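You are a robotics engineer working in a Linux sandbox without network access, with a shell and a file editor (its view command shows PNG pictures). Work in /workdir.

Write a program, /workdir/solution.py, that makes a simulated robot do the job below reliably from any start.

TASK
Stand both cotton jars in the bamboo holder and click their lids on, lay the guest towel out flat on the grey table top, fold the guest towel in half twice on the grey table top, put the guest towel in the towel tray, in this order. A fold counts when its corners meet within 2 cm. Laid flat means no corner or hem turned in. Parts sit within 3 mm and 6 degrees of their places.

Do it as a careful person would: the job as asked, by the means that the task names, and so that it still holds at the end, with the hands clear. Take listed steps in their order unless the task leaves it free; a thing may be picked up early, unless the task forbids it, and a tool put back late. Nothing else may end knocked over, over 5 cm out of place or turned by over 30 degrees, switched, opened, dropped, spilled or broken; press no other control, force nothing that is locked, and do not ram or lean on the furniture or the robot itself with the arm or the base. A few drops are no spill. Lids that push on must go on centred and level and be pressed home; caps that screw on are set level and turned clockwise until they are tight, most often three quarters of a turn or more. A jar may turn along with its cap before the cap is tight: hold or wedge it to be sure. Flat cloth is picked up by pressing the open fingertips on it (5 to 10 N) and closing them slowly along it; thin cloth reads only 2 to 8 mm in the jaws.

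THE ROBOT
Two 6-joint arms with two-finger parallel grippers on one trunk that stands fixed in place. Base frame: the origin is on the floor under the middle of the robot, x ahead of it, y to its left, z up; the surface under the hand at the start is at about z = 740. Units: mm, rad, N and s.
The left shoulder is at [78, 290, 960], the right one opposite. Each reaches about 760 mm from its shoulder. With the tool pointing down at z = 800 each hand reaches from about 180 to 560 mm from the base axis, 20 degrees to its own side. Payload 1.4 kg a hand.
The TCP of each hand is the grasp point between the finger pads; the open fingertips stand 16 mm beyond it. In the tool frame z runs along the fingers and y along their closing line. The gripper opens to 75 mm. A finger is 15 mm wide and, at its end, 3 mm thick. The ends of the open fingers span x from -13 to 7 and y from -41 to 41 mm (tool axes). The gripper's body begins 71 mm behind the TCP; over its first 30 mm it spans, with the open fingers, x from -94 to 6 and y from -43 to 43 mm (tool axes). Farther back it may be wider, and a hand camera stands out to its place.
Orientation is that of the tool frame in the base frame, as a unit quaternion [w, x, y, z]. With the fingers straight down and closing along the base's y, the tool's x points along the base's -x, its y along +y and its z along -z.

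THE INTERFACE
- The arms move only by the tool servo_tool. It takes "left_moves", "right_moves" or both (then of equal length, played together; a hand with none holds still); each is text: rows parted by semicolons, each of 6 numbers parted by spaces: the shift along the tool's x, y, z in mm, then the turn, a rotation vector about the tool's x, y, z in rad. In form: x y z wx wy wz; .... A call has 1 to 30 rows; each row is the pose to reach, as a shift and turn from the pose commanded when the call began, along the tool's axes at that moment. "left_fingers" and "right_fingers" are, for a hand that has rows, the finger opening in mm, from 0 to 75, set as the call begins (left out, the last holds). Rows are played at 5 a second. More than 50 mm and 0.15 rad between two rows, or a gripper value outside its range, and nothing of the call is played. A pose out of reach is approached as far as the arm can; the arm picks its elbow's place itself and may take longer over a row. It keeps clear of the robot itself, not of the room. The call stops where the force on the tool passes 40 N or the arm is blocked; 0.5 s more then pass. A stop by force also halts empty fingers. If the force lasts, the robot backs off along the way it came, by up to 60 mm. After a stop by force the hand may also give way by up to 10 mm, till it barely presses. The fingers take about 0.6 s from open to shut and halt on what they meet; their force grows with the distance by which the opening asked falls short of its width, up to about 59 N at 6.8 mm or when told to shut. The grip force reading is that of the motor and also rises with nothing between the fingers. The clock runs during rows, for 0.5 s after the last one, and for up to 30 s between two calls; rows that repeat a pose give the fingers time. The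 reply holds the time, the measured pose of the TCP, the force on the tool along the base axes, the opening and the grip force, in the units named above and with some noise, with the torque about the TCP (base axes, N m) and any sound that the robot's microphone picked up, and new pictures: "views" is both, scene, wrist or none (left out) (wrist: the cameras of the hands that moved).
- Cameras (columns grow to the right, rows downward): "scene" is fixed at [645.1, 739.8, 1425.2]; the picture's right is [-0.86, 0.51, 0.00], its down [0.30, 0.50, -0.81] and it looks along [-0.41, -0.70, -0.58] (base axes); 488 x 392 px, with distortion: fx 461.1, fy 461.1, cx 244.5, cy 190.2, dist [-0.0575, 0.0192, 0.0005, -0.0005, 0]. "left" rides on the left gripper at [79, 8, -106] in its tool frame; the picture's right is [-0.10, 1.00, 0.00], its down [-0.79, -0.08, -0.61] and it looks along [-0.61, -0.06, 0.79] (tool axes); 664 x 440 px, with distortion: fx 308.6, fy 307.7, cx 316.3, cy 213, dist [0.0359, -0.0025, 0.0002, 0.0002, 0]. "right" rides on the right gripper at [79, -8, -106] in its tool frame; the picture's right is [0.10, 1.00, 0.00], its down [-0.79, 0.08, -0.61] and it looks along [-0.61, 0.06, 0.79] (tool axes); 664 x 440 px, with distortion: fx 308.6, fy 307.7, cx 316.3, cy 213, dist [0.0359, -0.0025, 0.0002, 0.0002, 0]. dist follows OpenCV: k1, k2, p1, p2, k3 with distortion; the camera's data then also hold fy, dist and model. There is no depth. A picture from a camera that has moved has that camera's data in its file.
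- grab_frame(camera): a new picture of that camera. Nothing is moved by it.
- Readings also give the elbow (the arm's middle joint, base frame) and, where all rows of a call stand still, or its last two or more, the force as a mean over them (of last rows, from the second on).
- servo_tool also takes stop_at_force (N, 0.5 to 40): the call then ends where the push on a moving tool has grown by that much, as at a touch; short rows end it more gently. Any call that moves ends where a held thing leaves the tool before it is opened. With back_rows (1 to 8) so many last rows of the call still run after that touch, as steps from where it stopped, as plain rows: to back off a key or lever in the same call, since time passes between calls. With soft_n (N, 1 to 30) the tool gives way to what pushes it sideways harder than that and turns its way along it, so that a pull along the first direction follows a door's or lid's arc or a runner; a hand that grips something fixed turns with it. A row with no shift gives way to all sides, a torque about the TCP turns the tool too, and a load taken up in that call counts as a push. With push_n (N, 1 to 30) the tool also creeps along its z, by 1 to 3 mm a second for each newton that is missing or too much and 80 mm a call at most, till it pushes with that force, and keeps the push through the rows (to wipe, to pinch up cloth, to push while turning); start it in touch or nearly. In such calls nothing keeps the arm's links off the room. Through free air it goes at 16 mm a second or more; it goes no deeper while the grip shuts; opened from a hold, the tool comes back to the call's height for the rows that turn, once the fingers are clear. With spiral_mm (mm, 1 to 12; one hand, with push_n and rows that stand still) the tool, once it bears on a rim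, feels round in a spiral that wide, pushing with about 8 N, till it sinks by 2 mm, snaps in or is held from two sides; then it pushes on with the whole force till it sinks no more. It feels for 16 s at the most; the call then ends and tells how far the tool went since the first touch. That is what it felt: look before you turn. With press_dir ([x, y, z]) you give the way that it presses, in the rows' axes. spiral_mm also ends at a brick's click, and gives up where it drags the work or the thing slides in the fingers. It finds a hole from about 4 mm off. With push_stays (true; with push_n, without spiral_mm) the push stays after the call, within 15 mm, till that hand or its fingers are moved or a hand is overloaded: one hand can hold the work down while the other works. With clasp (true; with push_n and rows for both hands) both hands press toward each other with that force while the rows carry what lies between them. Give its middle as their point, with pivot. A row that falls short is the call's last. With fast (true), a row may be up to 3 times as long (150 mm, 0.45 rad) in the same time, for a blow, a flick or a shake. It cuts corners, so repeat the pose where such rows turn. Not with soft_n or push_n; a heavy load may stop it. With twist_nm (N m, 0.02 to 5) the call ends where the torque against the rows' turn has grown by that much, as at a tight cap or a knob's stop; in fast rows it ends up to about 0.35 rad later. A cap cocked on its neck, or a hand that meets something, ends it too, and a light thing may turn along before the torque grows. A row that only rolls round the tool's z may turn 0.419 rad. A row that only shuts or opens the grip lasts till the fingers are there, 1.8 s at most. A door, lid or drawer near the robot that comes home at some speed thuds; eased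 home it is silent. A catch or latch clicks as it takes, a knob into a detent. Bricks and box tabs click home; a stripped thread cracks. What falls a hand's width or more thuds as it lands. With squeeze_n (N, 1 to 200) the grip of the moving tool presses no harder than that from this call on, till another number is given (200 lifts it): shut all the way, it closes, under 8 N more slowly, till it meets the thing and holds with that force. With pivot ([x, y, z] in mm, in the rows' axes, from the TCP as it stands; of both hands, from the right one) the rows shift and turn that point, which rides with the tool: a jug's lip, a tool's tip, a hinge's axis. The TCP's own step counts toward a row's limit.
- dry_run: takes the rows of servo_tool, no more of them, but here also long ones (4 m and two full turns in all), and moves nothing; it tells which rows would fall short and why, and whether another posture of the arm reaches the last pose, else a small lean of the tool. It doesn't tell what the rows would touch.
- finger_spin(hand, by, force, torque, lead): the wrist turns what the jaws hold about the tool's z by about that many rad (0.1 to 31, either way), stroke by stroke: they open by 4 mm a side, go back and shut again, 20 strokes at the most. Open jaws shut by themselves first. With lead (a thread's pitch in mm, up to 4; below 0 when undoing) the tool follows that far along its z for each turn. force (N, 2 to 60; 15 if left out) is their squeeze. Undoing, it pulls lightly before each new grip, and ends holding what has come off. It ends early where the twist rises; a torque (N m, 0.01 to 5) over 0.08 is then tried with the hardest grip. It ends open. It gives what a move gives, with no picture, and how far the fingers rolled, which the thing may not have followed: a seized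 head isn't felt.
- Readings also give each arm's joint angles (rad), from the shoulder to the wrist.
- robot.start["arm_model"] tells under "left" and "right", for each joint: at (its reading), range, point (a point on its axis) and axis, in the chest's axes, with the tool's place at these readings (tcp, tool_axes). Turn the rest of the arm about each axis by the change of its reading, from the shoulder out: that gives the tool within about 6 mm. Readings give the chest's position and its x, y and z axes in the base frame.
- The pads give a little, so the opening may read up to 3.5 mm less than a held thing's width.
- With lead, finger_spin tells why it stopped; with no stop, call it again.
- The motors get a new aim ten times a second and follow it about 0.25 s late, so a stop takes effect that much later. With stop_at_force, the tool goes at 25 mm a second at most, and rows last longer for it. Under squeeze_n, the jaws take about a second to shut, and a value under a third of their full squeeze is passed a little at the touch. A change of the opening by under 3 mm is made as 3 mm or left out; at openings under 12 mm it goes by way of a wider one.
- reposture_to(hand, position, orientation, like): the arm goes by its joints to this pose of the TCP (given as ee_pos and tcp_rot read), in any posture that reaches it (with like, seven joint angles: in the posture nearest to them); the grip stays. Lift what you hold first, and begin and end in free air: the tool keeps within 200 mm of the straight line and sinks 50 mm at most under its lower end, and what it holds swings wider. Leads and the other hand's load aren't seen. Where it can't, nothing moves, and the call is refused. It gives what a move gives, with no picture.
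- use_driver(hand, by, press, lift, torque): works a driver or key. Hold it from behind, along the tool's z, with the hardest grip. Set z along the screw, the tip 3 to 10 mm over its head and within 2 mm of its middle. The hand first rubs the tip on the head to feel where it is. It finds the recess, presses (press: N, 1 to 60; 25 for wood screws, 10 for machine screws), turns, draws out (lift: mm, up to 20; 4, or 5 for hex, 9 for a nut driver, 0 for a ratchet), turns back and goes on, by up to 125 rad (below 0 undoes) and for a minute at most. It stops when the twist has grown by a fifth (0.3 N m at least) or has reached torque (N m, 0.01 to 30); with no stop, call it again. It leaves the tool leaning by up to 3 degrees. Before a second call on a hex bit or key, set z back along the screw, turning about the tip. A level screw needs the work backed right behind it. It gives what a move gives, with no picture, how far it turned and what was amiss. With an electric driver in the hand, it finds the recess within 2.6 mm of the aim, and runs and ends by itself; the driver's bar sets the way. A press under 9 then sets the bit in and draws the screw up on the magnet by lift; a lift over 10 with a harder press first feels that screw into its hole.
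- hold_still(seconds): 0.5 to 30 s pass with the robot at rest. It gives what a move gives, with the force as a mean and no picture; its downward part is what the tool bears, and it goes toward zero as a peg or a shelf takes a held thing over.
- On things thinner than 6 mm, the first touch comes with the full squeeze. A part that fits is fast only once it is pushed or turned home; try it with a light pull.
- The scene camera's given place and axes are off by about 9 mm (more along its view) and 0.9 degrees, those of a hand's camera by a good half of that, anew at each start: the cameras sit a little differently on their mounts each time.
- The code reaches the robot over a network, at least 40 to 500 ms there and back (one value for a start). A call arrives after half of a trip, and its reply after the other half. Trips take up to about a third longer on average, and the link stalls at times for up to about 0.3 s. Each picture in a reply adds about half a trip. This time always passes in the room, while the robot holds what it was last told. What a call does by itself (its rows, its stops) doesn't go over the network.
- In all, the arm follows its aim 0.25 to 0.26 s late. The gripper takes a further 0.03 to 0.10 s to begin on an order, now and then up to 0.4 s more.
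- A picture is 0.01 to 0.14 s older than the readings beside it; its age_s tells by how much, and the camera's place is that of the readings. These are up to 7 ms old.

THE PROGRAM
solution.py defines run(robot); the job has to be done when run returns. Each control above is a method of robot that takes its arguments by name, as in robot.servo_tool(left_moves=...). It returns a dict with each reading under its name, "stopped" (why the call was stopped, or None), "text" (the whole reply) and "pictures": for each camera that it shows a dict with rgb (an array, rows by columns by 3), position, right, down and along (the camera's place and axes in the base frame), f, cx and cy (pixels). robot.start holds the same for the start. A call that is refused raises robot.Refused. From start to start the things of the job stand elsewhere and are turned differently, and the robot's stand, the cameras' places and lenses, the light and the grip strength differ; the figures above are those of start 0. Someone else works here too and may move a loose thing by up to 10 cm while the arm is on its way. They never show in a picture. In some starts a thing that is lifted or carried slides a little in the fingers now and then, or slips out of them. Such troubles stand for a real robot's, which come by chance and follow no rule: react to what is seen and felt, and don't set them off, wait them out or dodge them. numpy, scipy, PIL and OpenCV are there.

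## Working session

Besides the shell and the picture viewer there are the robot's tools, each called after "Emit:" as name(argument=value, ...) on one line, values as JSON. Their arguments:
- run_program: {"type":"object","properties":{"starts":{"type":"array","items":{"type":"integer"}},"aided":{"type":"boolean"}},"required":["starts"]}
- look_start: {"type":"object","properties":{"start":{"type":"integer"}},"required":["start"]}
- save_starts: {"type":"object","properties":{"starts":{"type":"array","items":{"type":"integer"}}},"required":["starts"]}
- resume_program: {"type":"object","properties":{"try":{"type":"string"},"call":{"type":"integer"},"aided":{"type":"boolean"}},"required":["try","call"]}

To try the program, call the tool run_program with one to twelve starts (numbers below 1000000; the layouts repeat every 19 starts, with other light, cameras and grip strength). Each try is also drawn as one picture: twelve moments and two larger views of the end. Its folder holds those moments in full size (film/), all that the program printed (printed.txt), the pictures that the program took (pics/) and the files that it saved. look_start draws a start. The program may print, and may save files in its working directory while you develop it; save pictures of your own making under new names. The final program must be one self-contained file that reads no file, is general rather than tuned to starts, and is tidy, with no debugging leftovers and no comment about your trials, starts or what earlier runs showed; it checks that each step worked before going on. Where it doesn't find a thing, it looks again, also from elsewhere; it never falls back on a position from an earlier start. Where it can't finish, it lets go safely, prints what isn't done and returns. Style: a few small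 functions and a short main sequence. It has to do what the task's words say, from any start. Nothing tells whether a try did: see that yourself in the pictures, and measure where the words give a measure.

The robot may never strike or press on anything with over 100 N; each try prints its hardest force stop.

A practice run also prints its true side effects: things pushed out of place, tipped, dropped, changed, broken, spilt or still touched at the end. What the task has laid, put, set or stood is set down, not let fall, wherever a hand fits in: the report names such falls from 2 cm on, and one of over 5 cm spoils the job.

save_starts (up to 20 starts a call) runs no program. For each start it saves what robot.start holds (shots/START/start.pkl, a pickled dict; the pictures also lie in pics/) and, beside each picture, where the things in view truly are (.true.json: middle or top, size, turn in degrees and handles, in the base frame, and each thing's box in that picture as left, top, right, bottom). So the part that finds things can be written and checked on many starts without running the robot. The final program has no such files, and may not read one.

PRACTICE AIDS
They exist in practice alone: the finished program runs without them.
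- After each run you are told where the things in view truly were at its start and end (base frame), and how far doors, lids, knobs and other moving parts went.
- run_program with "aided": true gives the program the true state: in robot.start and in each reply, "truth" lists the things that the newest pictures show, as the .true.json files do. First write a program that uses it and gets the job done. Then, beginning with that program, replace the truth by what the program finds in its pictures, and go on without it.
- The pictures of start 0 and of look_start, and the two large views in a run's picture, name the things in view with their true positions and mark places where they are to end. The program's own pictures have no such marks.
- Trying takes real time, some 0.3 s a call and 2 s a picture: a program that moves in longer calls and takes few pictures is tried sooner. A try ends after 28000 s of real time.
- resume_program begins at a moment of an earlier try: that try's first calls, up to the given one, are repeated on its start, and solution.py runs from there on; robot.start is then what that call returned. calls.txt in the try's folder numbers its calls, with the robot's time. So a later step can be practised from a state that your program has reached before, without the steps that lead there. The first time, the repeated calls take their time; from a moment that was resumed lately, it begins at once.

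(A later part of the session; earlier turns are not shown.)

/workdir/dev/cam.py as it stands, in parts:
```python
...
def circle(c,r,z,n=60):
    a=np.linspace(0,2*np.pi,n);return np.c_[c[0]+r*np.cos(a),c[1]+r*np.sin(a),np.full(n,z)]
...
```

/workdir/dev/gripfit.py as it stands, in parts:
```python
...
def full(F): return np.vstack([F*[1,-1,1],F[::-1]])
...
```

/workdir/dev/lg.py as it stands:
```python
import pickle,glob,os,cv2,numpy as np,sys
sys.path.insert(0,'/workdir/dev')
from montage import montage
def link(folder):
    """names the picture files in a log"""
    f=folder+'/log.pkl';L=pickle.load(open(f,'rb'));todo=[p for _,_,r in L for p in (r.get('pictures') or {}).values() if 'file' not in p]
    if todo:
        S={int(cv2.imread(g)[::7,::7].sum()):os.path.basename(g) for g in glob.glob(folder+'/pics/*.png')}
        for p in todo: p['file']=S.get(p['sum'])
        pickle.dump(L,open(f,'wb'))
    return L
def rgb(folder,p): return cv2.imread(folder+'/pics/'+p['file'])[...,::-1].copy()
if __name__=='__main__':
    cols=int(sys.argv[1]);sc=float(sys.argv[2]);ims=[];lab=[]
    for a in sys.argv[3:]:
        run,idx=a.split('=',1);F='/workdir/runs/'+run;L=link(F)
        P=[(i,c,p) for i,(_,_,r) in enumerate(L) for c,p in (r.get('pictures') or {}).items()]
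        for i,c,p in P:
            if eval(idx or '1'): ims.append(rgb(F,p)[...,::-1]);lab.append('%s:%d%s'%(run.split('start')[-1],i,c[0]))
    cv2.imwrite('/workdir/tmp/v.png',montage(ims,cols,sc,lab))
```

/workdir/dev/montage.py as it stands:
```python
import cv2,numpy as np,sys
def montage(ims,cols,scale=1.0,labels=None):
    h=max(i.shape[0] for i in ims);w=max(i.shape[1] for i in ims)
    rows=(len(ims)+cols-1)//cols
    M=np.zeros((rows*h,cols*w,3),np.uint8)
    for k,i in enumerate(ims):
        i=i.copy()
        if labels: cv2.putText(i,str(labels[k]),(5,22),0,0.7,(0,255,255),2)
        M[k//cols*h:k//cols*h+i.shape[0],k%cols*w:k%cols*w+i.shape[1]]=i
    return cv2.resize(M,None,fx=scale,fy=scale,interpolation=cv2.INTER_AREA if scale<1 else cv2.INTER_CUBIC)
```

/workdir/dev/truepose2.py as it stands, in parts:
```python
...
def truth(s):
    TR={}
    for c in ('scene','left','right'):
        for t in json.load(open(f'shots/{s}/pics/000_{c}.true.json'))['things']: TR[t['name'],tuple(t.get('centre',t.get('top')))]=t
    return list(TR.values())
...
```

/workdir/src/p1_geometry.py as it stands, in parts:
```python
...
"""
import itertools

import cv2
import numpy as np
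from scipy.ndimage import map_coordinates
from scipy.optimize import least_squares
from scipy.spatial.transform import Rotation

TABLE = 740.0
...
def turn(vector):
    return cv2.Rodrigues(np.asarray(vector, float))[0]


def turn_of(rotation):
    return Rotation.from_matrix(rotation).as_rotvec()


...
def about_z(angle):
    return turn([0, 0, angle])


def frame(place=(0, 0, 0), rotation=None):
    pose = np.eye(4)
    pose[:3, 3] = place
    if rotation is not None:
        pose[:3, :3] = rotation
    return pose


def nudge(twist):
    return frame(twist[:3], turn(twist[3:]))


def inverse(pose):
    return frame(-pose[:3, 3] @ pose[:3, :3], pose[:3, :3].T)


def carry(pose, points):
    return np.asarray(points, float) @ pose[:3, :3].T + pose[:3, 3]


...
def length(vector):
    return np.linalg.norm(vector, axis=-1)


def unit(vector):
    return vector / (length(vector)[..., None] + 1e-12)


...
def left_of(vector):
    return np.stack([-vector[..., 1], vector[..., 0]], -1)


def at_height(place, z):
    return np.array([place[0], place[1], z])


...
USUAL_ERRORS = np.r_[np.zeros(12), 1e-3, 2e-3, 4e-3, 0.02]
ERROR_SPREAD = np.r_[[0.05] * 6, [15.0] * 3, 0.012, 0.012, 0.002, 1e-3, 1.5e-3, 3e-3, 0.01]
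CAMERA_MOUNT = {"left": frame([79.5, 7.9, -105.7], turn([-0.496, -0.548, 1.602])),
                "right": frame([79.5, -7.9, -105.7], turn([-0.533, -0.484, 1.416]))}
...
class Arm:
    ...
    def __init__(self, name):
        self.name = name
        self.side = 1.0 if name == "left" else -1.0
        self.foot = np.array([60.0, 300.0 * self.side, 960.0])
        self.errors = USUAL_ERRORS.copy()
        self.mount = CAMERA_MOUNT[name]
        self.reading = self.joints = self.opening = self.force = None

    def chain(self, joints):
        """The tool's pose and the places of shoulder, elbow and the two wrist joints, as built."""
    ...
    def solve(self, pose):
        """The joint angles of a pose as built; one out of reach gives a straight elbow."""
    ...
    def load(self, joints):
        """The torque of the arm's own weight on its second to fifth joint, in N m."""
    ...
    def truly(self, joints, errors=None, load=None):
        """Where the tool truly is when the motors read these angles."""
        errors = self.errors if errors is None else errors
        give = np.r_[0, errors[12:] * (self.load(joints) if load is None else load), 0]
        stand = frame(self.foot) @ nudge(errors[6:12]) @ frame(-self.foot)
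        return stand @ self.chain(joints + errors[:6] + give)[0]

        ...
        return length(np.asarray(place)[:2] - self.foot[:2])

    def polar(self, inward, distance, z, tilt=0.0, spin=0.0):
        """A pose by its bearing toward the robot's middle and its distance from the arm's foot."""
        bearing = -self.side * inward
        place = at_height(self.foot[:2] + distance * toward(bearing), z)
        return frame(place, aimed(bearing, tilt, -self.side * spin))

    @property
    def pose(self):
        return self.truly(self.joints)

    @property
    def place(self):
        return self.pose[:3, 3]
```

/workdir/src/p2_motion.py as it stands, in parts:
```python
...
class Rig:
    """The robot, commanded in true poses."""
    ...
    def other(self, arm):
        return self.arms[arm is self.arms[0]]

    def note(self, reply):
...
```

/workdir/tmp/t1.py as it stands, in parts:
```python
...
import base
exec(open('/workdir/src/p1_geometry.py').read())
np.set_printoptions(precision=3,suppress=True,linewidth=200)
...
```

View /workdir/tmp/v.png

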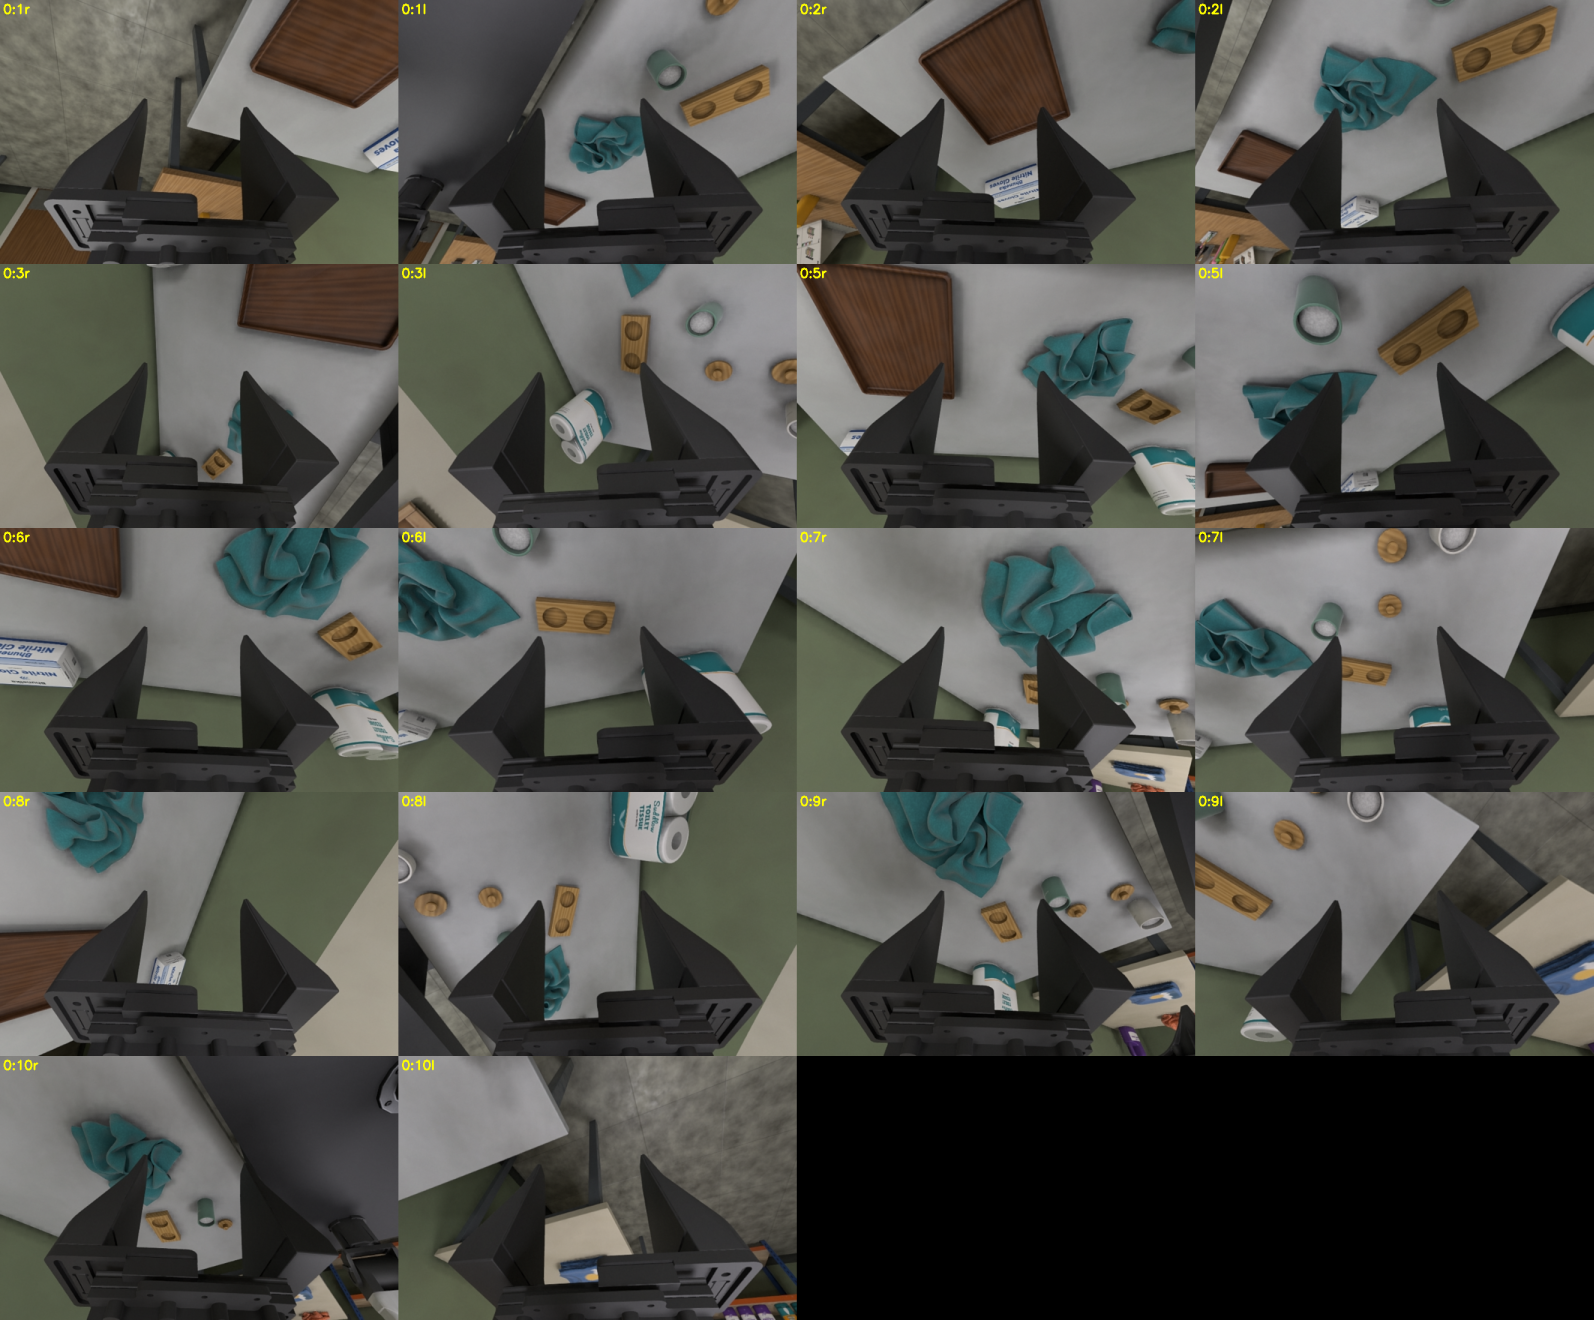

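```bash
cd /workdir && cat > tmp/t3.py <<'EOF'
import json,cv2,numpy as np,sys
sys.path.insert(0,'dev');from montage import montage
out={}
for s in range(40):
  for h in('left','right'):
    im=cv2.imread(f'shots/{s}/pics/000_{h}.png')
    for t in json.load(open(f'shots/{s}/pics/000_{h}.true.json'))['things']:
        if 'box' in t and ('jar' in t['name'] or 'lid' in t['name']):
            l,tp,r,b=t['box'];c=((l+r)//2,(tp+b)//2);w=int(max(r-l,b-tp)*.7+8)
            if tp>12 and b<190 and l>10 and r<650: out.setdefault(t['name'],[]).append(cv2.resize(cv2.getRectSubPix(im,(2*w,2*w),c),(160,160),interpolation=cv2.INTER_CUBIC))
print({k:len(v) for k,v in out.items()})
cv2.imwrite('tmp/v.png',montage(out['cotton bud jar'][:20]+out['cotton pad jar'][:10]+out['bamboo lid'][:10],10))
EOF
python3 tmp/t3.py
```

```text
{'cotton pad jar': 15, 'bamboo lid': 51, 'cotton bud jar': 12}
```

View /workdir/tmp/v.png

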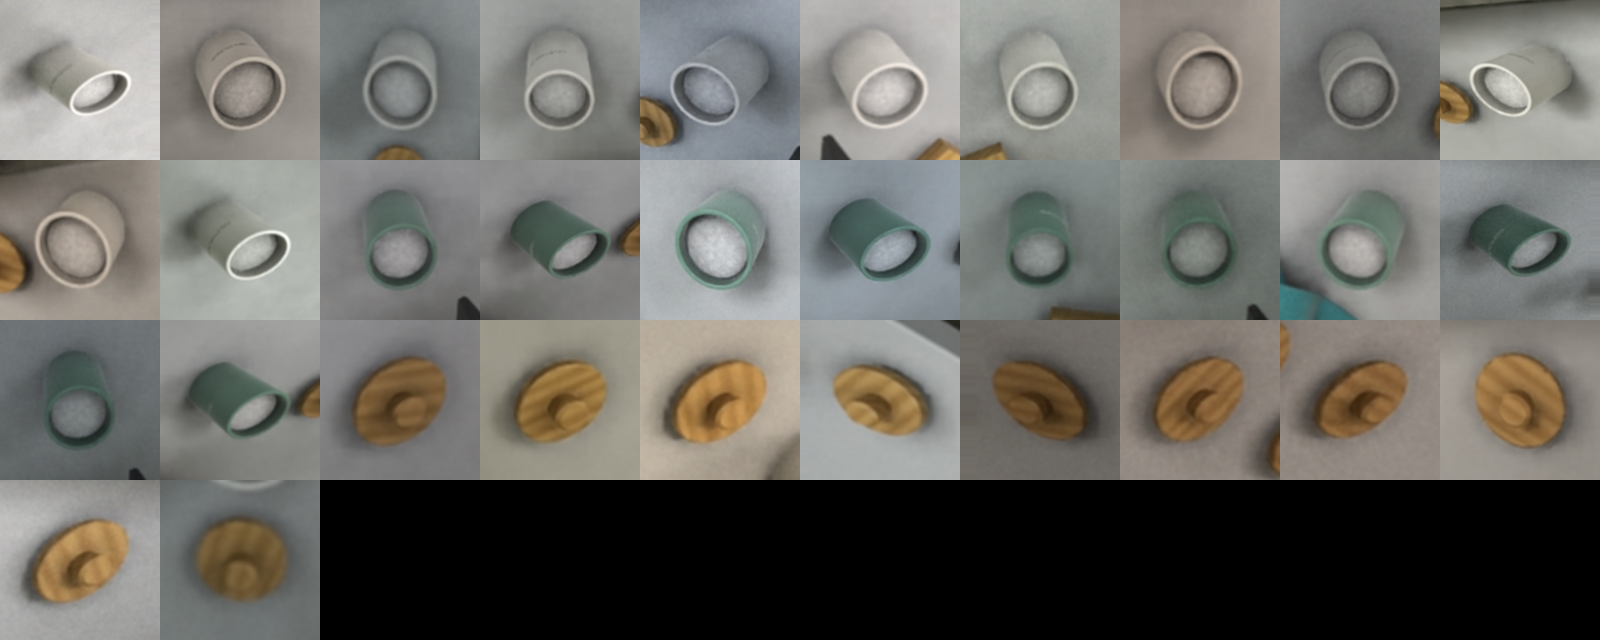

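```bash
cd /workdir && cat > tmp/t4.py <<'EOF'
import json,cv2,numpy as np,sys
np.set_printoptions(precision=2,suppress=True,linewidth=200)
out={}
for s in range(40):
  for h in('left','right'):
    im=cv2.GaussianBlur(cv2.imread(f'shots/{s}/pics/000_{h}.png')[...,::-1].astype(np.float32),(0,0),1)
    f=im[:170:3,::3].reshape(-1,3);l=f.mean(1);sat=(f.max(1)-f.min(1))/(l+1);ok=(sat<.3)&(l>.6*np.percentile(l,90));w=np.median(f[ok],0);a=im/w
    out.setdefault('white',[]).append(np.r_[w,w[0]/w[2],w[1]/w[0]][None])
    def feat(p): l=p.mean(1)+.05;return np.c_[l-.05,(p[:,0]-p[:,2])/l,(p[:,1]-p[:,0])/l,(p[:,1]-p[:,2])/l,(p[:,1]-p[:,2])/(p[:,0]-p[:,2]+1e-3)]
    out.setdefault('table',[]).append(feat(f[ok]/w)[::20])
    for t in json.load(open(f'shots/{s}/pics/000_{h}.true.json'))['things']:
        if 'box' in t:
            l,tp,r,b=t['box']
            if b<200 or 'tray' in t['name']:
                p=feat(a[max(tp,0):min(b,170),max(l,0):r].reshape(-1,3))
                k=p[:,1]>.25 if t['name'] in('bamboo lid','bamboo holder','towel tray') else p[:,2]>.1
                if k.sum()>100: out.setdefault(t['name'],[]).append(p[k][::max(1,k.sum()//100)])
for k,v in out.items():
    v=np.vstack(v);print(k,len(v));print(np.percentile(v,[1,10,50,90,99],axis=0).T)
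EOF
python3 tmp/t4.py; python3 dev/lg.py 2 1 "009_start0=i==2 and c=='right'" "009_start3=i==2 and c=='right'"
```

```text
white 80
[[ 96.17 113.68 146.59 173.26 195.37]
 [ 91.1  111.58 146.75 175.41 194.58]
 [ 80.01 102.55 142.22 170.93 189.11]
 [  0.9    0.96   1.02   1.15   1.22]
 [  0.91   0.94   1.     1.04   1.07]]
table 35855
[[  0.67   0.82   1.     1.1    1.3 ]
 [ -0.09  -0.01  -0.     0.02   0.14]
 [ -0.05  -0.01  -0.     0.01   0.03]
 [ -0.04  -0.01  -0.     0.01   0.09]
 [-13.76  -0.78   0.73   2.08  15.1 ]]
cotton pad jar 2194
[[ 0.32  0.41  0.59  0.73  0.83]
 [-0.13 -0.11 -0.08 -0.05 -0.03]
 [ 0.1   0.12  0.18  0.22  0.24]
 [ 0.04  0.06  0.09  0.12  0.14]
 [-3.63 -1.8  -1.09 -0.8  -0.63]]
bamboo lid 8662
[[ 0.33  0.47  0.7   0.85  1.34]
 [ 0.26  0.43  0.63  0.7   0.84]
 [-0.38 -0.31 -0.27 -0.19 -0.11]
 [ 0.14  0.24  0.36  0.4   0.47]
 [ 0.51  0.55  0.57  0.59  0.61]]
towel tray 2369
[[ 0.17  0.22  0.36  0.43  0.46]
 [ 0.3   0.52  0.61  0.67  0.72]
 [-0.44 -0.41 -0.37 -0.32 -0.17]
 [ 0.12  0.19  0.23  0.27  0.3 ]
 [ 0.33  0.36  0.38  0.41  0.45]]
guest towel 404
[[ 0.2   0.36  0.59  0.69  0.78]
 [-0.64 -0.6  -0.53 -0.32 -0.15]
 [ 0.14  0.3   0.51  0.56  0.6 ]
 [-0.06 -0.05 -0.03 -0.01  0.05]
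 [-0.19  0.01  0.06  0.1   0.15]]
bamboo holder 202
[[ 0.38  0.52  0.73  0.85  0.9 ]
 [ 0.32  0.56  0.65  0.71  0.82]
 [-0.36 -0.3  -0.27 -0.23 -0.15]
 [ 0.17  0.33  0.39  0.42  0.46]
 [ 0.54  0.56  0.58  0.6   0.61]]
```

View /workdir/tmp/v.png

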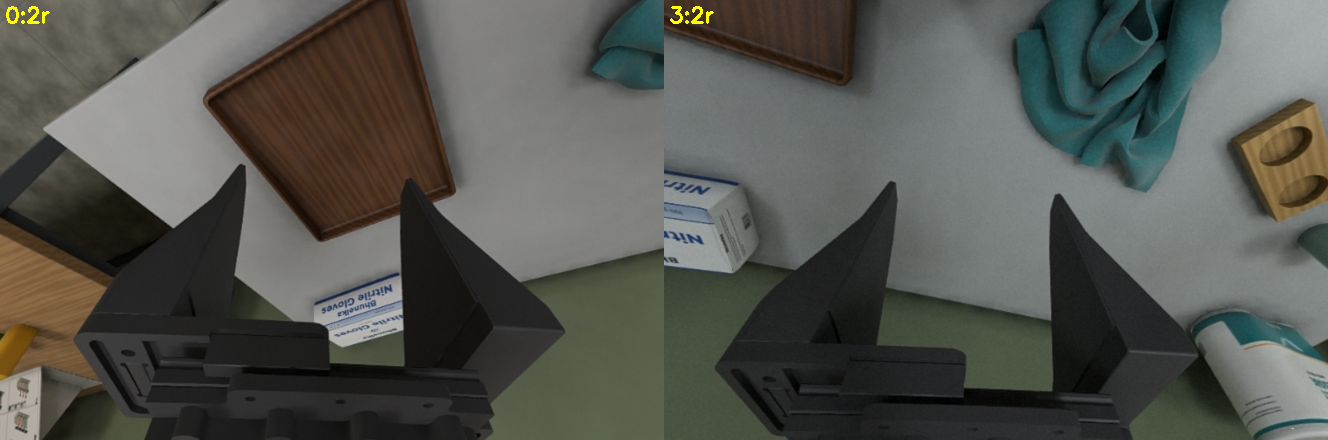

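```bash
cd /workdir && cat > src/p3_vision.py <<'EOF'


# ---------------------------------------------------------------- pictures

# A finger's outline as the hand camera sees it, with the jaws wide open (tool frame).
FINGER = np.array([[6.3, 60, -48.8], [6, 45.1, -12.1], [5.8, 40.2, 16], [4.6, 37.9, 16],
                   [-5.1, 37.6, 15.2], [-17.5, 37.6, 1.4], [-45, 39.3, -30]])


class View:
    """A hand camera's picture, with the reading of its arm."""

    def __init__(self, arm, picture, beside):
        self.arm, self.picture, self.beside = arm, picture, beside
        self.joints, self.opening = arm.joints, arm.opening

    @property
    def camera(self):
        return self.arm.truly(self.joints) @ self.arm.mount

    def pixels(self, points):
        """Where points given in the camera's frame show in the picture."""
        lens = self.picture
        x, y = np.moveaxis(points[..., :2] / np.maximum(points[..., 2:], 1.0), -1, 0)
        r2 = np.minimum(x * x + y * y, 3.0)
        gain = 1 + float(lens["dist"][0]) * r2 + float(lens["dist"][1]) * r2 * r2
        return np.stack([lens["f"] * x * gain + lens["cx"], lens["fy"] * y * gain + lens["cy"]], -1)

    @cached_property
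    def layers(self):
        """Brightness and colour differences, with the table as white."""
        rgb = cv2.GaussianBlur(self.picture["rgb"].astype(np.float32), (0, 0), 0.7) / self.arm.white
        red, green, blue = cv2.split(rgb)
        light = (red + green + blue) / 3
        return {"light": light, "dark": -light, "brown": red - blue, "green": 2 * (green - red)}

    def coloured(self, name):
        light = self.layers["light"] + 0.05
        brown, green = self.layers["brown"] / light, self.layers["green"] / light
        if name == "bamboo":
            return (brown > 0.33) & (-green < 1.04 * brown) & (-green > 0.6 * brown)
        if name == "walnut":
            return (brown > 0.33) & (-green > 1.04 * brown)
        if name == "sage":
            return (green > 0.17) & (green < 0.58) & (brown > -0.36 * green) & (brown < 0)
        if name == "teal":
            return (green > 0.5) & (brown < -0.38 * green)
        return (light > 0.6) & (abs(brown) < 0.07) & (abs(green) < 0.08)

    @cached_property
    def clear(self):
        """The pixels that neither this hand nor the other arm covers."""
        covered = np.zeros(self.picture["rgb"].shape[:2], np.uint8)
        to_camera = inverse(self.arm.mount)
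        finger = np.vstack([FINGER, [[-45, 39, -70], [6, 62, -75]]]) - [0, (75 - self.opening) / 2, 0]
        for side in (1, -1):
            cv2.fillPoly(covered, [self.pixels(carry(to_camera, finger * [1, side, 1])).astype(np.int32)], 1)
        covered[int(self.pixels(carry(to_camera, [6, 0, -60]))[1]) - 15:] = 1
        for point in carry(inverse(self.camera), self.beside):
            if point[2] > 60 and length(point[:2]) < 1.7 * point[2]:
                radius = 60 * self.picture["f"] * length(point) / point[2] ** 2
                cv2.circle(covered, self.pixels(point).astype(int).tolist(), int(radius), 1, -1)
        clear = cv2.dilate(covered, np.ones((11, 11), np.uint8)) == 0
        clear[:2] = clear[:, :2] = clear[:, -2:] = False
        return clear

    def from_above(self, image, grid, z):
        """An image of this view laid on a level plane, and how well each cell is seen (0: not at all)."""
        camera = self.camera.astype(np.float32)
        rays = np.dstack([grid.places, np.full(grid.places.shape[:2], z, np.float32)]) - camera[:3, 3]
        points = rays @ camera[:3, :3]
        where = self.pixels(points).astype(np.float32)
        distance = length(rays)
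        seen = cv2.remap(self.clear.astype(np.uint8), where, None, cv2.INTER_NEAREST) > 0
        seen &= (points[..., 2] > 30) & (-rays[..., 2] > 0.4 * distance)
        sharpness = -rays[..., 2] * 400 / distance**2
        return cv2.remap(image.astype(np.float32), where, None, cv2.INTER_LINEAR), seen * sharpness


class Grid:
    """Square cells on the table; rows run along y and columns along x."""

    def __init__(self, centre, reach, cell):
        steps = np.arange(-int(reach / cell), int(reach / cell) + 1) * cell
        self.cell = cell
        self.places = (np.dstack(np.meshgrid(steps, steps)) + np.asarray(centre)[:2]).astype(np.float32)

    def index(self, places):
        return (np.asarray(places)[..., :2] - self.places[0, 0]) / self.cell

    def read(self, image, places):
        return sample(image, self.index(places))


def sample(image, where):
    return map_coordinates(image, [where[..., 1], where[..., 0]], float, order=1)


def table_white(pictures):
    """The colour that the table has for one camera."""
    rgb = np.vstack([p["rgb"][:170:4, ::4].reshape(-1, 3) for p in pictures]).astype(np.float32)
    light = rgb.mean(1)
    return np.median(rgb[(np.ptp(rgb, axis=1) < 0.3 * light) & (light > 0.7 * np.percentile(light, 85))], 0)


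# ---------------------------------------------------------------- shapes, and fitting them to pictures

def ring(radius, z, x=0.0):
    angles = np.linspace(0, 2 * np.pi, 48, endpoint=False)
    return np.c_[x + radius * np.cos(angles), radius * np.sin(angles), np.full(48, z)]


def slab(long, wide, heights):
    return np.array(list(itertools.product((-long / 2, long / 2), (-wide / 2, wide / 2), heights)))


JAR_RADIUS, JAR_HEIGHT = 24.5, 70.0
LID_PLUG, LID_TOP, KNOB_TOP = 8.0, 12.5, 28.0
POCKET_SPACING, POCKET_FLOOR, HOLDER_TOP = 39.5, 8.0, 20.0

# size: footprint (one number: round). spot: colour, height, cell and the bands, by distance from the
# footprint's edge, that have that colour and that lack it. outlines: convex bodies, each with the layer
# that is higher inside it.
Kind = namedtuple("Kind", "size height spot outlines")
KINDS = {
    "holder": Kind((160, 73), HOLDER_TOP, ("bamboo", 10, 4, (-40, -3), (12, 20)),
                   [(slab(160, 73, (0, HOLDER_TOP)), "brown"), (ring(26, HOLDER_TOP, POCKET_SPACING), "dark"),
                    (ring(26, HOLDER_TOP, -POCKET_SPACING), "dark")]),
    "tray": Kind((230, 290), 25, ("walnut", 12, 8, (-50, -6), (14, 34)), [(slab(230, 290, (1, 24)), "brown")]),
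    "table": Kind((1380, 680), 0, ("grey", 0, 16, (-90, -8), (8, 70)), [(slab(1380, 680, (0,)), "light")]),
    "lid": Kind((49,), KNOB_TOP, ("bamboo", 11, 2.5, (-25, -3), (6, 12)),
                [(np.vstack([ring(JAR_RADIUS, LID_PLUG), ring(JAR_RADIUS, LID_TOP)]), "brown")]),
    "green jar": Kind((49,), JAR_HEIGHT, ("sage", 69, 1.5, (-3, -0.5), (-25, -15)),
                      [(np.vstack([ring(JAR_RADIUS, 1.5), ring(JAR_RADIUS, 69)]), "green")]),
    "white jar": Kind((49,), JAR_HEIGHT, ("ridge", 69.5, 1.5, (-2.5, -0.5), (-7, -4.5)),
                      [(ring(21.7, 69.5), "dark"), (ring(24.3, 69.5), "light")]),
}


def outside(kind, places):
    """How far places, in a thing's own frame, lie outside its footprint."""
    size = np.array(KINDS[kind].size)
    if len(size) == 1:
        return length(places[..., :2]) - size[0] / 2
    beyond = abs(places[..., :2]) - size / 2
    return length(np.maximum(beyond, 0)) + np.minimum(beyond.max(-1), 0)


def evidence(views, colour, grid, z):
    """From -1 to 1: how surely each cell has a colour, over all views that see it."""
    total, weight = 0.0, 1e-6
    for view in views:
        if colour == "ridge":
            light, seen = view.from_above(view.layers["light"], grid, z)
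            vote = np.clip((light / (cv2.GaussianBlur(light, (0, 0), 2.5) + 0.05) - 0.96) / 0.04, -1, 1)
        else:
            vote, seen = view.from_above(view.coloured(colour) * 2.0 - 1, grid, z)
        total, weight = total + vote * seen**2, weight + seen**2
    return (total / weight).astype(np.float32)


def spot(views, kind, centre, reach, foot=TABLE, count=1):
    """The likeliest rough poses of a kind of thing near a place, as (score, pose)."""
    size = KINDS[kind].size
    colour, z, cell, with_colour, without = KINDS[kind].spot
    span = length(size) / 2 + max(without[1], 2)
    grid, stencil = Grid(centre, reach + span, cell), Grid((0, 0), span, cell)
    votes = evidence(views, colour, grid, foot + z)
    yaws = np.arange(0, np.pi, 4 * cell / length(size)) if len(size) == 2 else [0.0]
    scores = []
    for yaw in yaws:
        away = outside(kind, stencil.places @ about_z(yaw)[:2, :2])
        bands = [((away >= low) & (away <= high)).astype(np.float32) for low, high in (with_colour, without)]
        match = [cv2.filter2D(votes, -1, band / band.sum(), borderType=cv2.BORDER_CONSTANT) for band in bands]
        scores.append((match[0] - match[1] - abs(match[0] + match[1]) / 2) / 2)
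    best = np.where(length(grid.places - np.asarray(centre)[:2]) <= reach, np.max(scores, 0), -1)
    found = []
    for _ in range(count):
        at = np.unravel_index(best.argmax(), best.shape)
        yaw = yaws[np.argmax([score[at] for score in scores])]
        found.append((best[at], frame(at_height(grid.places[at], foot), about_z(yaw))))
        best[length(grid.places - grid.places[at]) < 0.9 * min(size)] = -1
    return found


def silhouette(view, seen, body):
    """Points, three pixels or so apart, on the outline of a convex body, and the outline's direction."""
    near = carry(seen, body)
    if near[:, 2].min() > 30:
        corners = body[cv2.convexHull((near[:, :2] / near[:, 2:]).astype(np.float32), returnPoints=False)[:, 0]]
    else:
        corners = body[cv2.convexHull(body[:, :2].astype(np.float32), clockwise=True, returnPoints=False)[:, 0]]
    return along(corners, np.roll(corners, -1, 0), max(length(near).min() / 100, length(np.ptp(body, axis=0)) / 150))


def along(starts, ends, spacing):
    counts = np.maximum(1, length(ends - starts) / spacing).astype(int)
    shares = np.concatenate([(np.arange(n) + 0.5) / n for n in counts])[:, None]
    starts, ends = np.repeat(starts, counts, 0), np.repeat(ends, counts, 0)
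    return starts + shares * (ends - starts), unit(ends - starts)


def edge_offsets(view, seen, points, directions, layer, reach):
    """For outline points: how they move in the picture with the thing's twist, how far off their
    edges are (nan: none), and which of them are in sight."""
    near = carry(seen, points)
    where = view.pixels(near)
    outward = -left_of(unit(view.pixels(near + 0.01 * directions @ seen[:3, :3].T) - where))
    steps = np.arange(-reach - 1, reach + 1.1, 0.25)
    across = where[:, None] + steps[:, None] * outward[:, None]
    in_sight = (near[:, 2] > 30) & (sample(view.clear, across[:, ::8]).min(1) > 0.99)
    profile = sample(view.layers[layer], across)
    drop = profile[:, :-4] - profile[:, 4:]
    best = drop.argmax(1)
    sharp = (drop.max(1) > 0.025) & (best > 0) & (best < drop.shape[1] - 1)
    depth = np.maximum(near[:, 2:], 30)
    pull = np.c_[outward, -(outward * near[:, :2] / depth).sum(1)] * view.picture["f"] / depth @ seen[:3, :3]
    return np.c_[pull, np.cross(points, pull)], np.where(sharp, steps[2:-2][best], np.nan), in_sight


Fit = namedtuple("Fit", "seen gain offset shown matched")
ON_TABLE = np.array([30, 30, 1.0, 0.005, 0.005, 0.3])
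ROUGHLY = np.array([30, 30, 15, 0.03, 0.03, 0.3])


def fit_outlines(view, seen, trace, reach, spread):
    """Fit a thing's pose in the camera's frame to the edges along trace(pose).

    The fit tells what the edges say of a further twist (gain @ twist = offset, in units of their
    noise), the share of the outline that is in sight and the share of that with an edge on it.
    """
    guess = seen
    for reach in np.maximum(2, reach * np.array([1, 0.7, 0.4, 0.2, 0.1, 0])):
        parts = [edge_offsets(view, seen, *part, np.round(reach)) for part in trace(seen)]
        gain, offset, in_sight = (np.concatenate(column) for column in zip(*parts))
        used = in_sight & np.isfinite(offset)
        if used.sum() < 12:
            return None
        gain, offset, twist = gain[used], offset[used], np.zeros(6)
        for tolerance in (reach, reach / 2, reach / 4):
            weight = np.sqrt(min(1, 20 / used.sum())) / 0.25 / np.hypot(1, (offset - gain @ twist) / tolerance) ** 2
            twist = np.linalg.lstsq(np.vstack([gain * weight[:, None], np.diag(1 / spread)]),
                                    np.r_[offset * weight, twist_of(inverse(seen) @ guess) / spread])[0]
        seen, offset = seen @ nudge(twist), offset - gain @ twist
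    summary = np.linalg.qr(np.c_[gain, offset] * weight[:, None], "r")[:6]
    return Fit(seen, summary[:, :6], summary[:, 6], in_sight.mean(), (abs(offset) < 0.8).sum() / in_sight.sum())


def fit(view, kind, pose, reach, spread=ON_TABLE):
    def trace(seen):
        return [(*silhouette(view, seen, body), layer) for body, layer in KINDS[kind].outlines]

    return fit_outlines(view, inverse(view.camera) @ pose, trace, reach, spread)


def fit_mount(arm, pictures):
    """Find how the camera sits on its hand from the open fingers, which stand still in all pictures."""
    mean = dict(pictures[0], rgb=np.mean([p["rgb"] for p in pictures], 0))
    view = View(arm, mean, [])
    view.clear = np.ones(mean["rgb"].shape[:2], bool)
    built = CAMERA_MOUNT[arm.name]
    fingers = [carry(inverse(built), finger) for finger in (FINGER[::-1], FINGER * [1, -1, 1])]
    points, directions = along(np.vstack([f[:-1] for f in fingers]), np.vstack([f[1:] for f in fingers]), 1.5)
    shifts = np.array(list(itertools.product(np.arange(-16, 17.0), np.arange(-16, 17.0), np.arange(-15, 16.0, 3))))
    where = view.pixels(points[::3] + shifts[:, None])
    outward = -3 * left_of(unit(view.pixels(points + 0.01 * directions) - view.pixels(points)))[::3]
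    contrast = sample(view.layers["dark"], where - outward) - sample(view.layers["dark"], where + outward)
    first = frame(shifts[np.minimum(contrast, 0.4).mean(1).argmax()])
    found = fit_outlines(view, first, lambda _: [(points, directions, "dark")], 6, np.r_[[4.0] * 3, [0.006] * 3])
    if found:
        arm.mount = built @ inverse(found.seen)
EOF
python3 - <<'EOF'
s=open('/workdir/src/p1_geometry.py').read()
s=s.replace('''import itertools

import cv2''','''import itertools
from collections import namedtuple
from functools import cached_property

import cv2''').replace("from scipy.optimize import least_squares\n","")
s=s.replace('''def inverse(pose):''','''def twist_of(pose):
    return np.r_[pose[:3, 3], turn_of(pose[:3, :3])]


def inverse(pose):''')
s=s.replace("self.reading = self.joints = self.opening = self.force = None","self.white = self.reading = self.joints = self.opening = self.force = None")
s=s.replace('''    @property
    def pose(self):''','''    def body(self):
        """Points along the arm and its hand, as they stand."""
        tool, places = self.chain(self.joints)
        line = np.vstack([places, carry(tool, [[-44, 0, -100], [0, 0, -30], [0, 0, -100], [79, 0, -106]])])
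        return np.linspace(line[:-1], line[1:], 6).reshape(-1, 3)

    @property
    def pose(self):''')
s=s.replace('''    return Rotation.from_matrix(rotation).as_rotvec()
''','''    sine = (rotation - rotation.T)[[2, 0, 1], [1, 2, 0]] / 2
    if np.trace(rotation) < 0:
        return Rotation.from_matrix(rotation).as_rotvec()
    return sine / np.sinc(np.arctan2(length(sine), (np.trace(rotation) - 1) / 2) / np.pi)
''')
open('/workdir/src/p1_geometry.py','w').write(s)
EOF
cat > src/p4_scene.py <<'EOF'


# ---------------------------------------------------------------- the things on the table

class Thing:
    """A thing at one place; once it has moved it is a new Thing, so that old sightings stay true."""

    def __init__(self, kind, pose):
        self.kind, self.pose = kind, pose

    @property
    def place(self):
        return self.pose[:3, 3]


Sighting = namedtuple("Sighting", "arm joints thing fit")
SIGHTING_NOISE = np.array([0.4, 0.4, 0.4, 0.0015, 0.0015, 0.0015])


def adjust(arms, sightings, rounds=8):
    """Fit the arms' errors and the things' places to all sightings; tell each sighting's misfit."""
    things = list(dict.fromkeys(s.thing for s in sightings))
    postures = {id(s.joints): (s.arm, s.joints, s.arm.load(s.joints)) for s in sightings}
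    whiten = np.array([np.linalg.inv(np.linalg.cholesky(np.eye(6) + s.fit.gain * SIGHTING_NOISE**2 @ s.fit.gain.T))
                       for s in sightings])
    count = len(USUAL_ERRORS)
    scale = np.r_[ERROR_SPREAD, 100, 100, 1]
    columns = np.array([np.r_[count * arms.index(s.arm) + np.arange(count),
                              2 * count + 3 * things.index(s.thing) + np.arange(3)] for s in sightings])

    def slide(step):
        return nudge([step[0], step[1], 0, 0, 0, step[2]])

    def misfits(change):
        cameras = {key: inverse(arm.truly(joints, arm.errors + change[:count], load) @ arm.mount)
                   for key, (arm, joints, load) in postures.items()}
        moved = slide(change[count:])
        twists = [twist_of(inverse(s.fit.seen) @ cameras[id(s.joints)] @ s.thing.pose @ moved) for s in sightings]
        raw = [s.fit.gain @ twist - s.fit.offset for s, twist in zip(sightings, twists)]
        return np.einsum("nij,nj->ni", whiten, raw)

    for _ in range(rounds):
        misfit = misfits(0 * scale)
        slopes = np.stack([(misfits(1e-4 * change) - misfit) / 1e-4 for change in np.diag(scale)], -1)
        weight = 1 / np.hypot(1, length(misfit) / max(4, 2 * np.median(length(misfit))))
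        design = np.zeros((len(sightings), 6, 2 * count + 3 * len(things)))
        np.put_along_axis(design, columns[:, None].repeat(6, 1), slopes * weight[:, None, None], 2)
        design = design.reshape(-1, design.shape[2])
        drift = np.r_[np.ravel([(arm.errors - USUAL_ERRORS) / ERROR_SPREAD for arm in arms]), [0] * 3 * len(things)]
        step = -np.linalg.solve(design.T @ design + np.eye(len(drift)),
                                design.T @ (misfit * weight[:, None]).ravel() + drift)
        for arm, change in zip(arms, step[:2 * count].reshape(2, -1)):
            arm.errors = arm.errors + change * ERROR_SPREAD
        for thing, change in zip(things, step[2 * count:].reshape(-1, 3)):
            thing.pose = thing.pose @ slide(change * scale[count:] * [1, 1, len(KINDS[thing.kind].size) - 1])
    return length(misfits(0 * scale))


def convincing(found, shown=0.6, matched=0.6):
    return found is not None and found.shown >= shown and found.matched >= matched


def sight_all(views, things, reach):
    """Fit each thing in each view, from where it is thought to be."""
    sightings = []
    for view, thing in itertools.product(views, things):
        found = fit(view, thing.kind, thing.pose, reach, ROUGHLY)
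        if convincing(found, 0.45 if len(KINDS[thing.kind].size) == 1 else 0.05, 0.5):
            sightings.append(Sighting(view.arm, view.joints, thing, found))
    return sightings


def first_sightings(views, kind):
    """Sightings of a thing that there is one of, each view on its own, before the arms are fitted."""
    finds = []
    for view in views:
        score, pose = spot([view], kind, view.arm.foot, 800)[0]
        found = fit(view, kind, pose, 10, ROUGHLY) if score > 0.45 else None
        if convincing(found):
            finds.append((view, pose, found))
    if not finds:
        return []
    middle = min((pose for _, pose, _ in finds), key=lambda p: sum(length(p - q)[:2].sum() for _, q, _ in finds))
    thing, sightings = Thing(kind, middle), []
    for view, pose, found in finds:
        if pose[:3, 0] @ middle[:3, 0] < 0:
            found = fit(view, kind, pose @ frame(rotation=about_z(np.pi)), 10, ROUGHLY)
        if found and length(pose[:2, 3] - middle[:2, 3]) < 130 and abs(pose[:3, 0] @ middle[:3, 0]) > 0.9:
            sightings.append(Sighting(view.arm, view.joints, thing, found))
    return sightings


def discover(views, kind, count=1):
    finds = spot(views, kind, (350, 0), 720, count=count)
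    return [Thing(kind, pose) for score, pose in finds if score > (0.2 if kind == "table" else 0.45)]


def survey_things(arms, views):
    """Find the things in the views and fit the arms' errors to them, from coarse to fine."""
    sightings = first_sightings(views, "holder") + first_sightings(views, "tray")
    things = list(dict.fromkeys(s.thing for s in sightings))
    adjust(arms, sightings)
    for kinds, reach in ((("table", "lid"), 12), (("green jar", "white jar"), 6), ((), 3)):
        for kind in kinds:
            things += discover(views, kind, 2 if kind == "lid" else 1)
        sightings = sight_all(views, things, reach)
        misfit = adjust(arms, sightings)
    return things, sightings, misfit
EOF
cat > dev/tsurvey.py <<'EOF'
import sys,time;sys.path.insert(0,'/workdir/dev')
from lg import *
for p in ('p1_geometry','p2_motion','p3_vision','p4_scene'): exec(compile(open(f'/workdir/src/{p}.py').read(),p,'exec'))
np.set_printoptions(precision=2,suppress=True,linewidth=200)
NAME={'bamboo holder':'holder','cotton bud jar':'white jar','cotton pad jar':'green jar','bamboo lid':'lid','towel tray':'tray','grey table top':'table'}
def load(F,upto=999):
    L=link(F)[:upto]
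    class R: start=L[0][2]
    rig=Rig(R);views=[];truth={}
    for i,(_,_,r) in enumerate(L):
        if 'left_ee_pos' in r: rig.note(r)
        for t in r.get('truth') or []:
            c=t.get('centre',t.get('top'))
            if t['name'] in NAME: truth.setdefault((NAME[t['name']],round(c[0]/20),round(c[1]/20)),(NAME[t['name']],np.array(c[:2]),t.get('yaw')))
        for a in rig.arms:
            p=(r.get('pictures') or {}).get(a.name)
            if p and i: views.append(View(a,dict(p,rgb=rgb(F,p)),rig.other(a).body()))
    return rig,views,list(truth.values())
def overlay(v,things):
    im=v.picture['rgb'][...,::-1].copy();im[~v.clear]//=2
    for t in things:
        seen=inverse(v.camera)@t.pose
        for body,_ in KINDS[t.kind].outlines:
            P=carry(seen,silhouette(v,seen,body)[0])
            for u in v.pixels(P[P[:,2]>30]):
                if abs(u).max()<2000: cv2.circle(im,(u*16).astype(int).tolist(),10,(0,0,255),-1,cv2.LINE_AA,4)
    return im
if __name__=='__main__':
  V,M=pickle.load(open('/workdir/tmp/grip.pkl','rb'))
  for run in sys.argv[1:]:
    s=int(run.split('start')[1]);rig,views,truth=load('/workdir/runs/'+run);t0=time.time();out=[]
    for k,a in enumerate(rig.arms):
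        P=[v.picture for v in views if v.arm is a];a.white=table_white(P);fit_mount(a,P)
        if s<40: m=M[2*s+k];ref=frame(CAMERA_MOUNT[a.name][:3,3]+m[:3],CAMERA_MOUNT[a.name][:3,:3]@turn(m[3:]*.01));out.append(twist_of(ref@inverse(a.mount))*[1,1,1,57,57,57])
    things,S,mis=survey_things(rig.arms,views)
    A=[];B=[]
    for t in things:
        c=[x for x in truth if x[0]==t.kind]
        A.append(t.place[:2]);B.append(min(c,key=lambda x:length(x[1]-t.place[:2]))[1] if c else t.place[:2])
    A=np.array(A);B=np.array(B);ok=length(A-B)<70;a0=A[ok].mean(0);b0=B[ok].mean(0);u,_,vt=np.linalg.svd((A[ok]-a0).T@(B[ok]-b0));E=(A-a0)@u@vt+b0-B
    print(run,'%.0fs'%(time.time()-t0),'mount',np.abs(out).max(0) if out else '','gauge',b0-a0,'mis',np.percentile(mis,[50,90,100]))
    print('   ',' '.join('%s[%d,%d]%.1f'%(t.kind,sum(x.thing is t and x.arm.side>0 for x in S),sum(x.thing is t and x.arm.side<0 for x in S),length(e)) for t,e in zip(things,E)))
    pickle.dump(([(a.errors,a.mount,a.white) for a in rig.arms],[(t.kind,t.pose) for t in things]),open(f'/workdir/tmp/cal{s}.pkl','wb'))
  cv2.imwrite('/workdir/tmp/v.png',montage([overlay(v,things)[:330] for v in views],3,.8))
EOF
python3 dev/tsurvey.py 009_start0
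```

```text
009_start0 29s mount [0.03 0.15 0.07 0.11 0.12 0.24] gauge [-11.72 -10.23] mis [ 5.23 12.05 20.54]
    holder[8,5]1.6 tray[1,6]5.7 table[9,7]10.3 lid[4,2]1.1 lid[3,1]0.6 green jar[5,3]1.2 white jar[2,1]1.5
```

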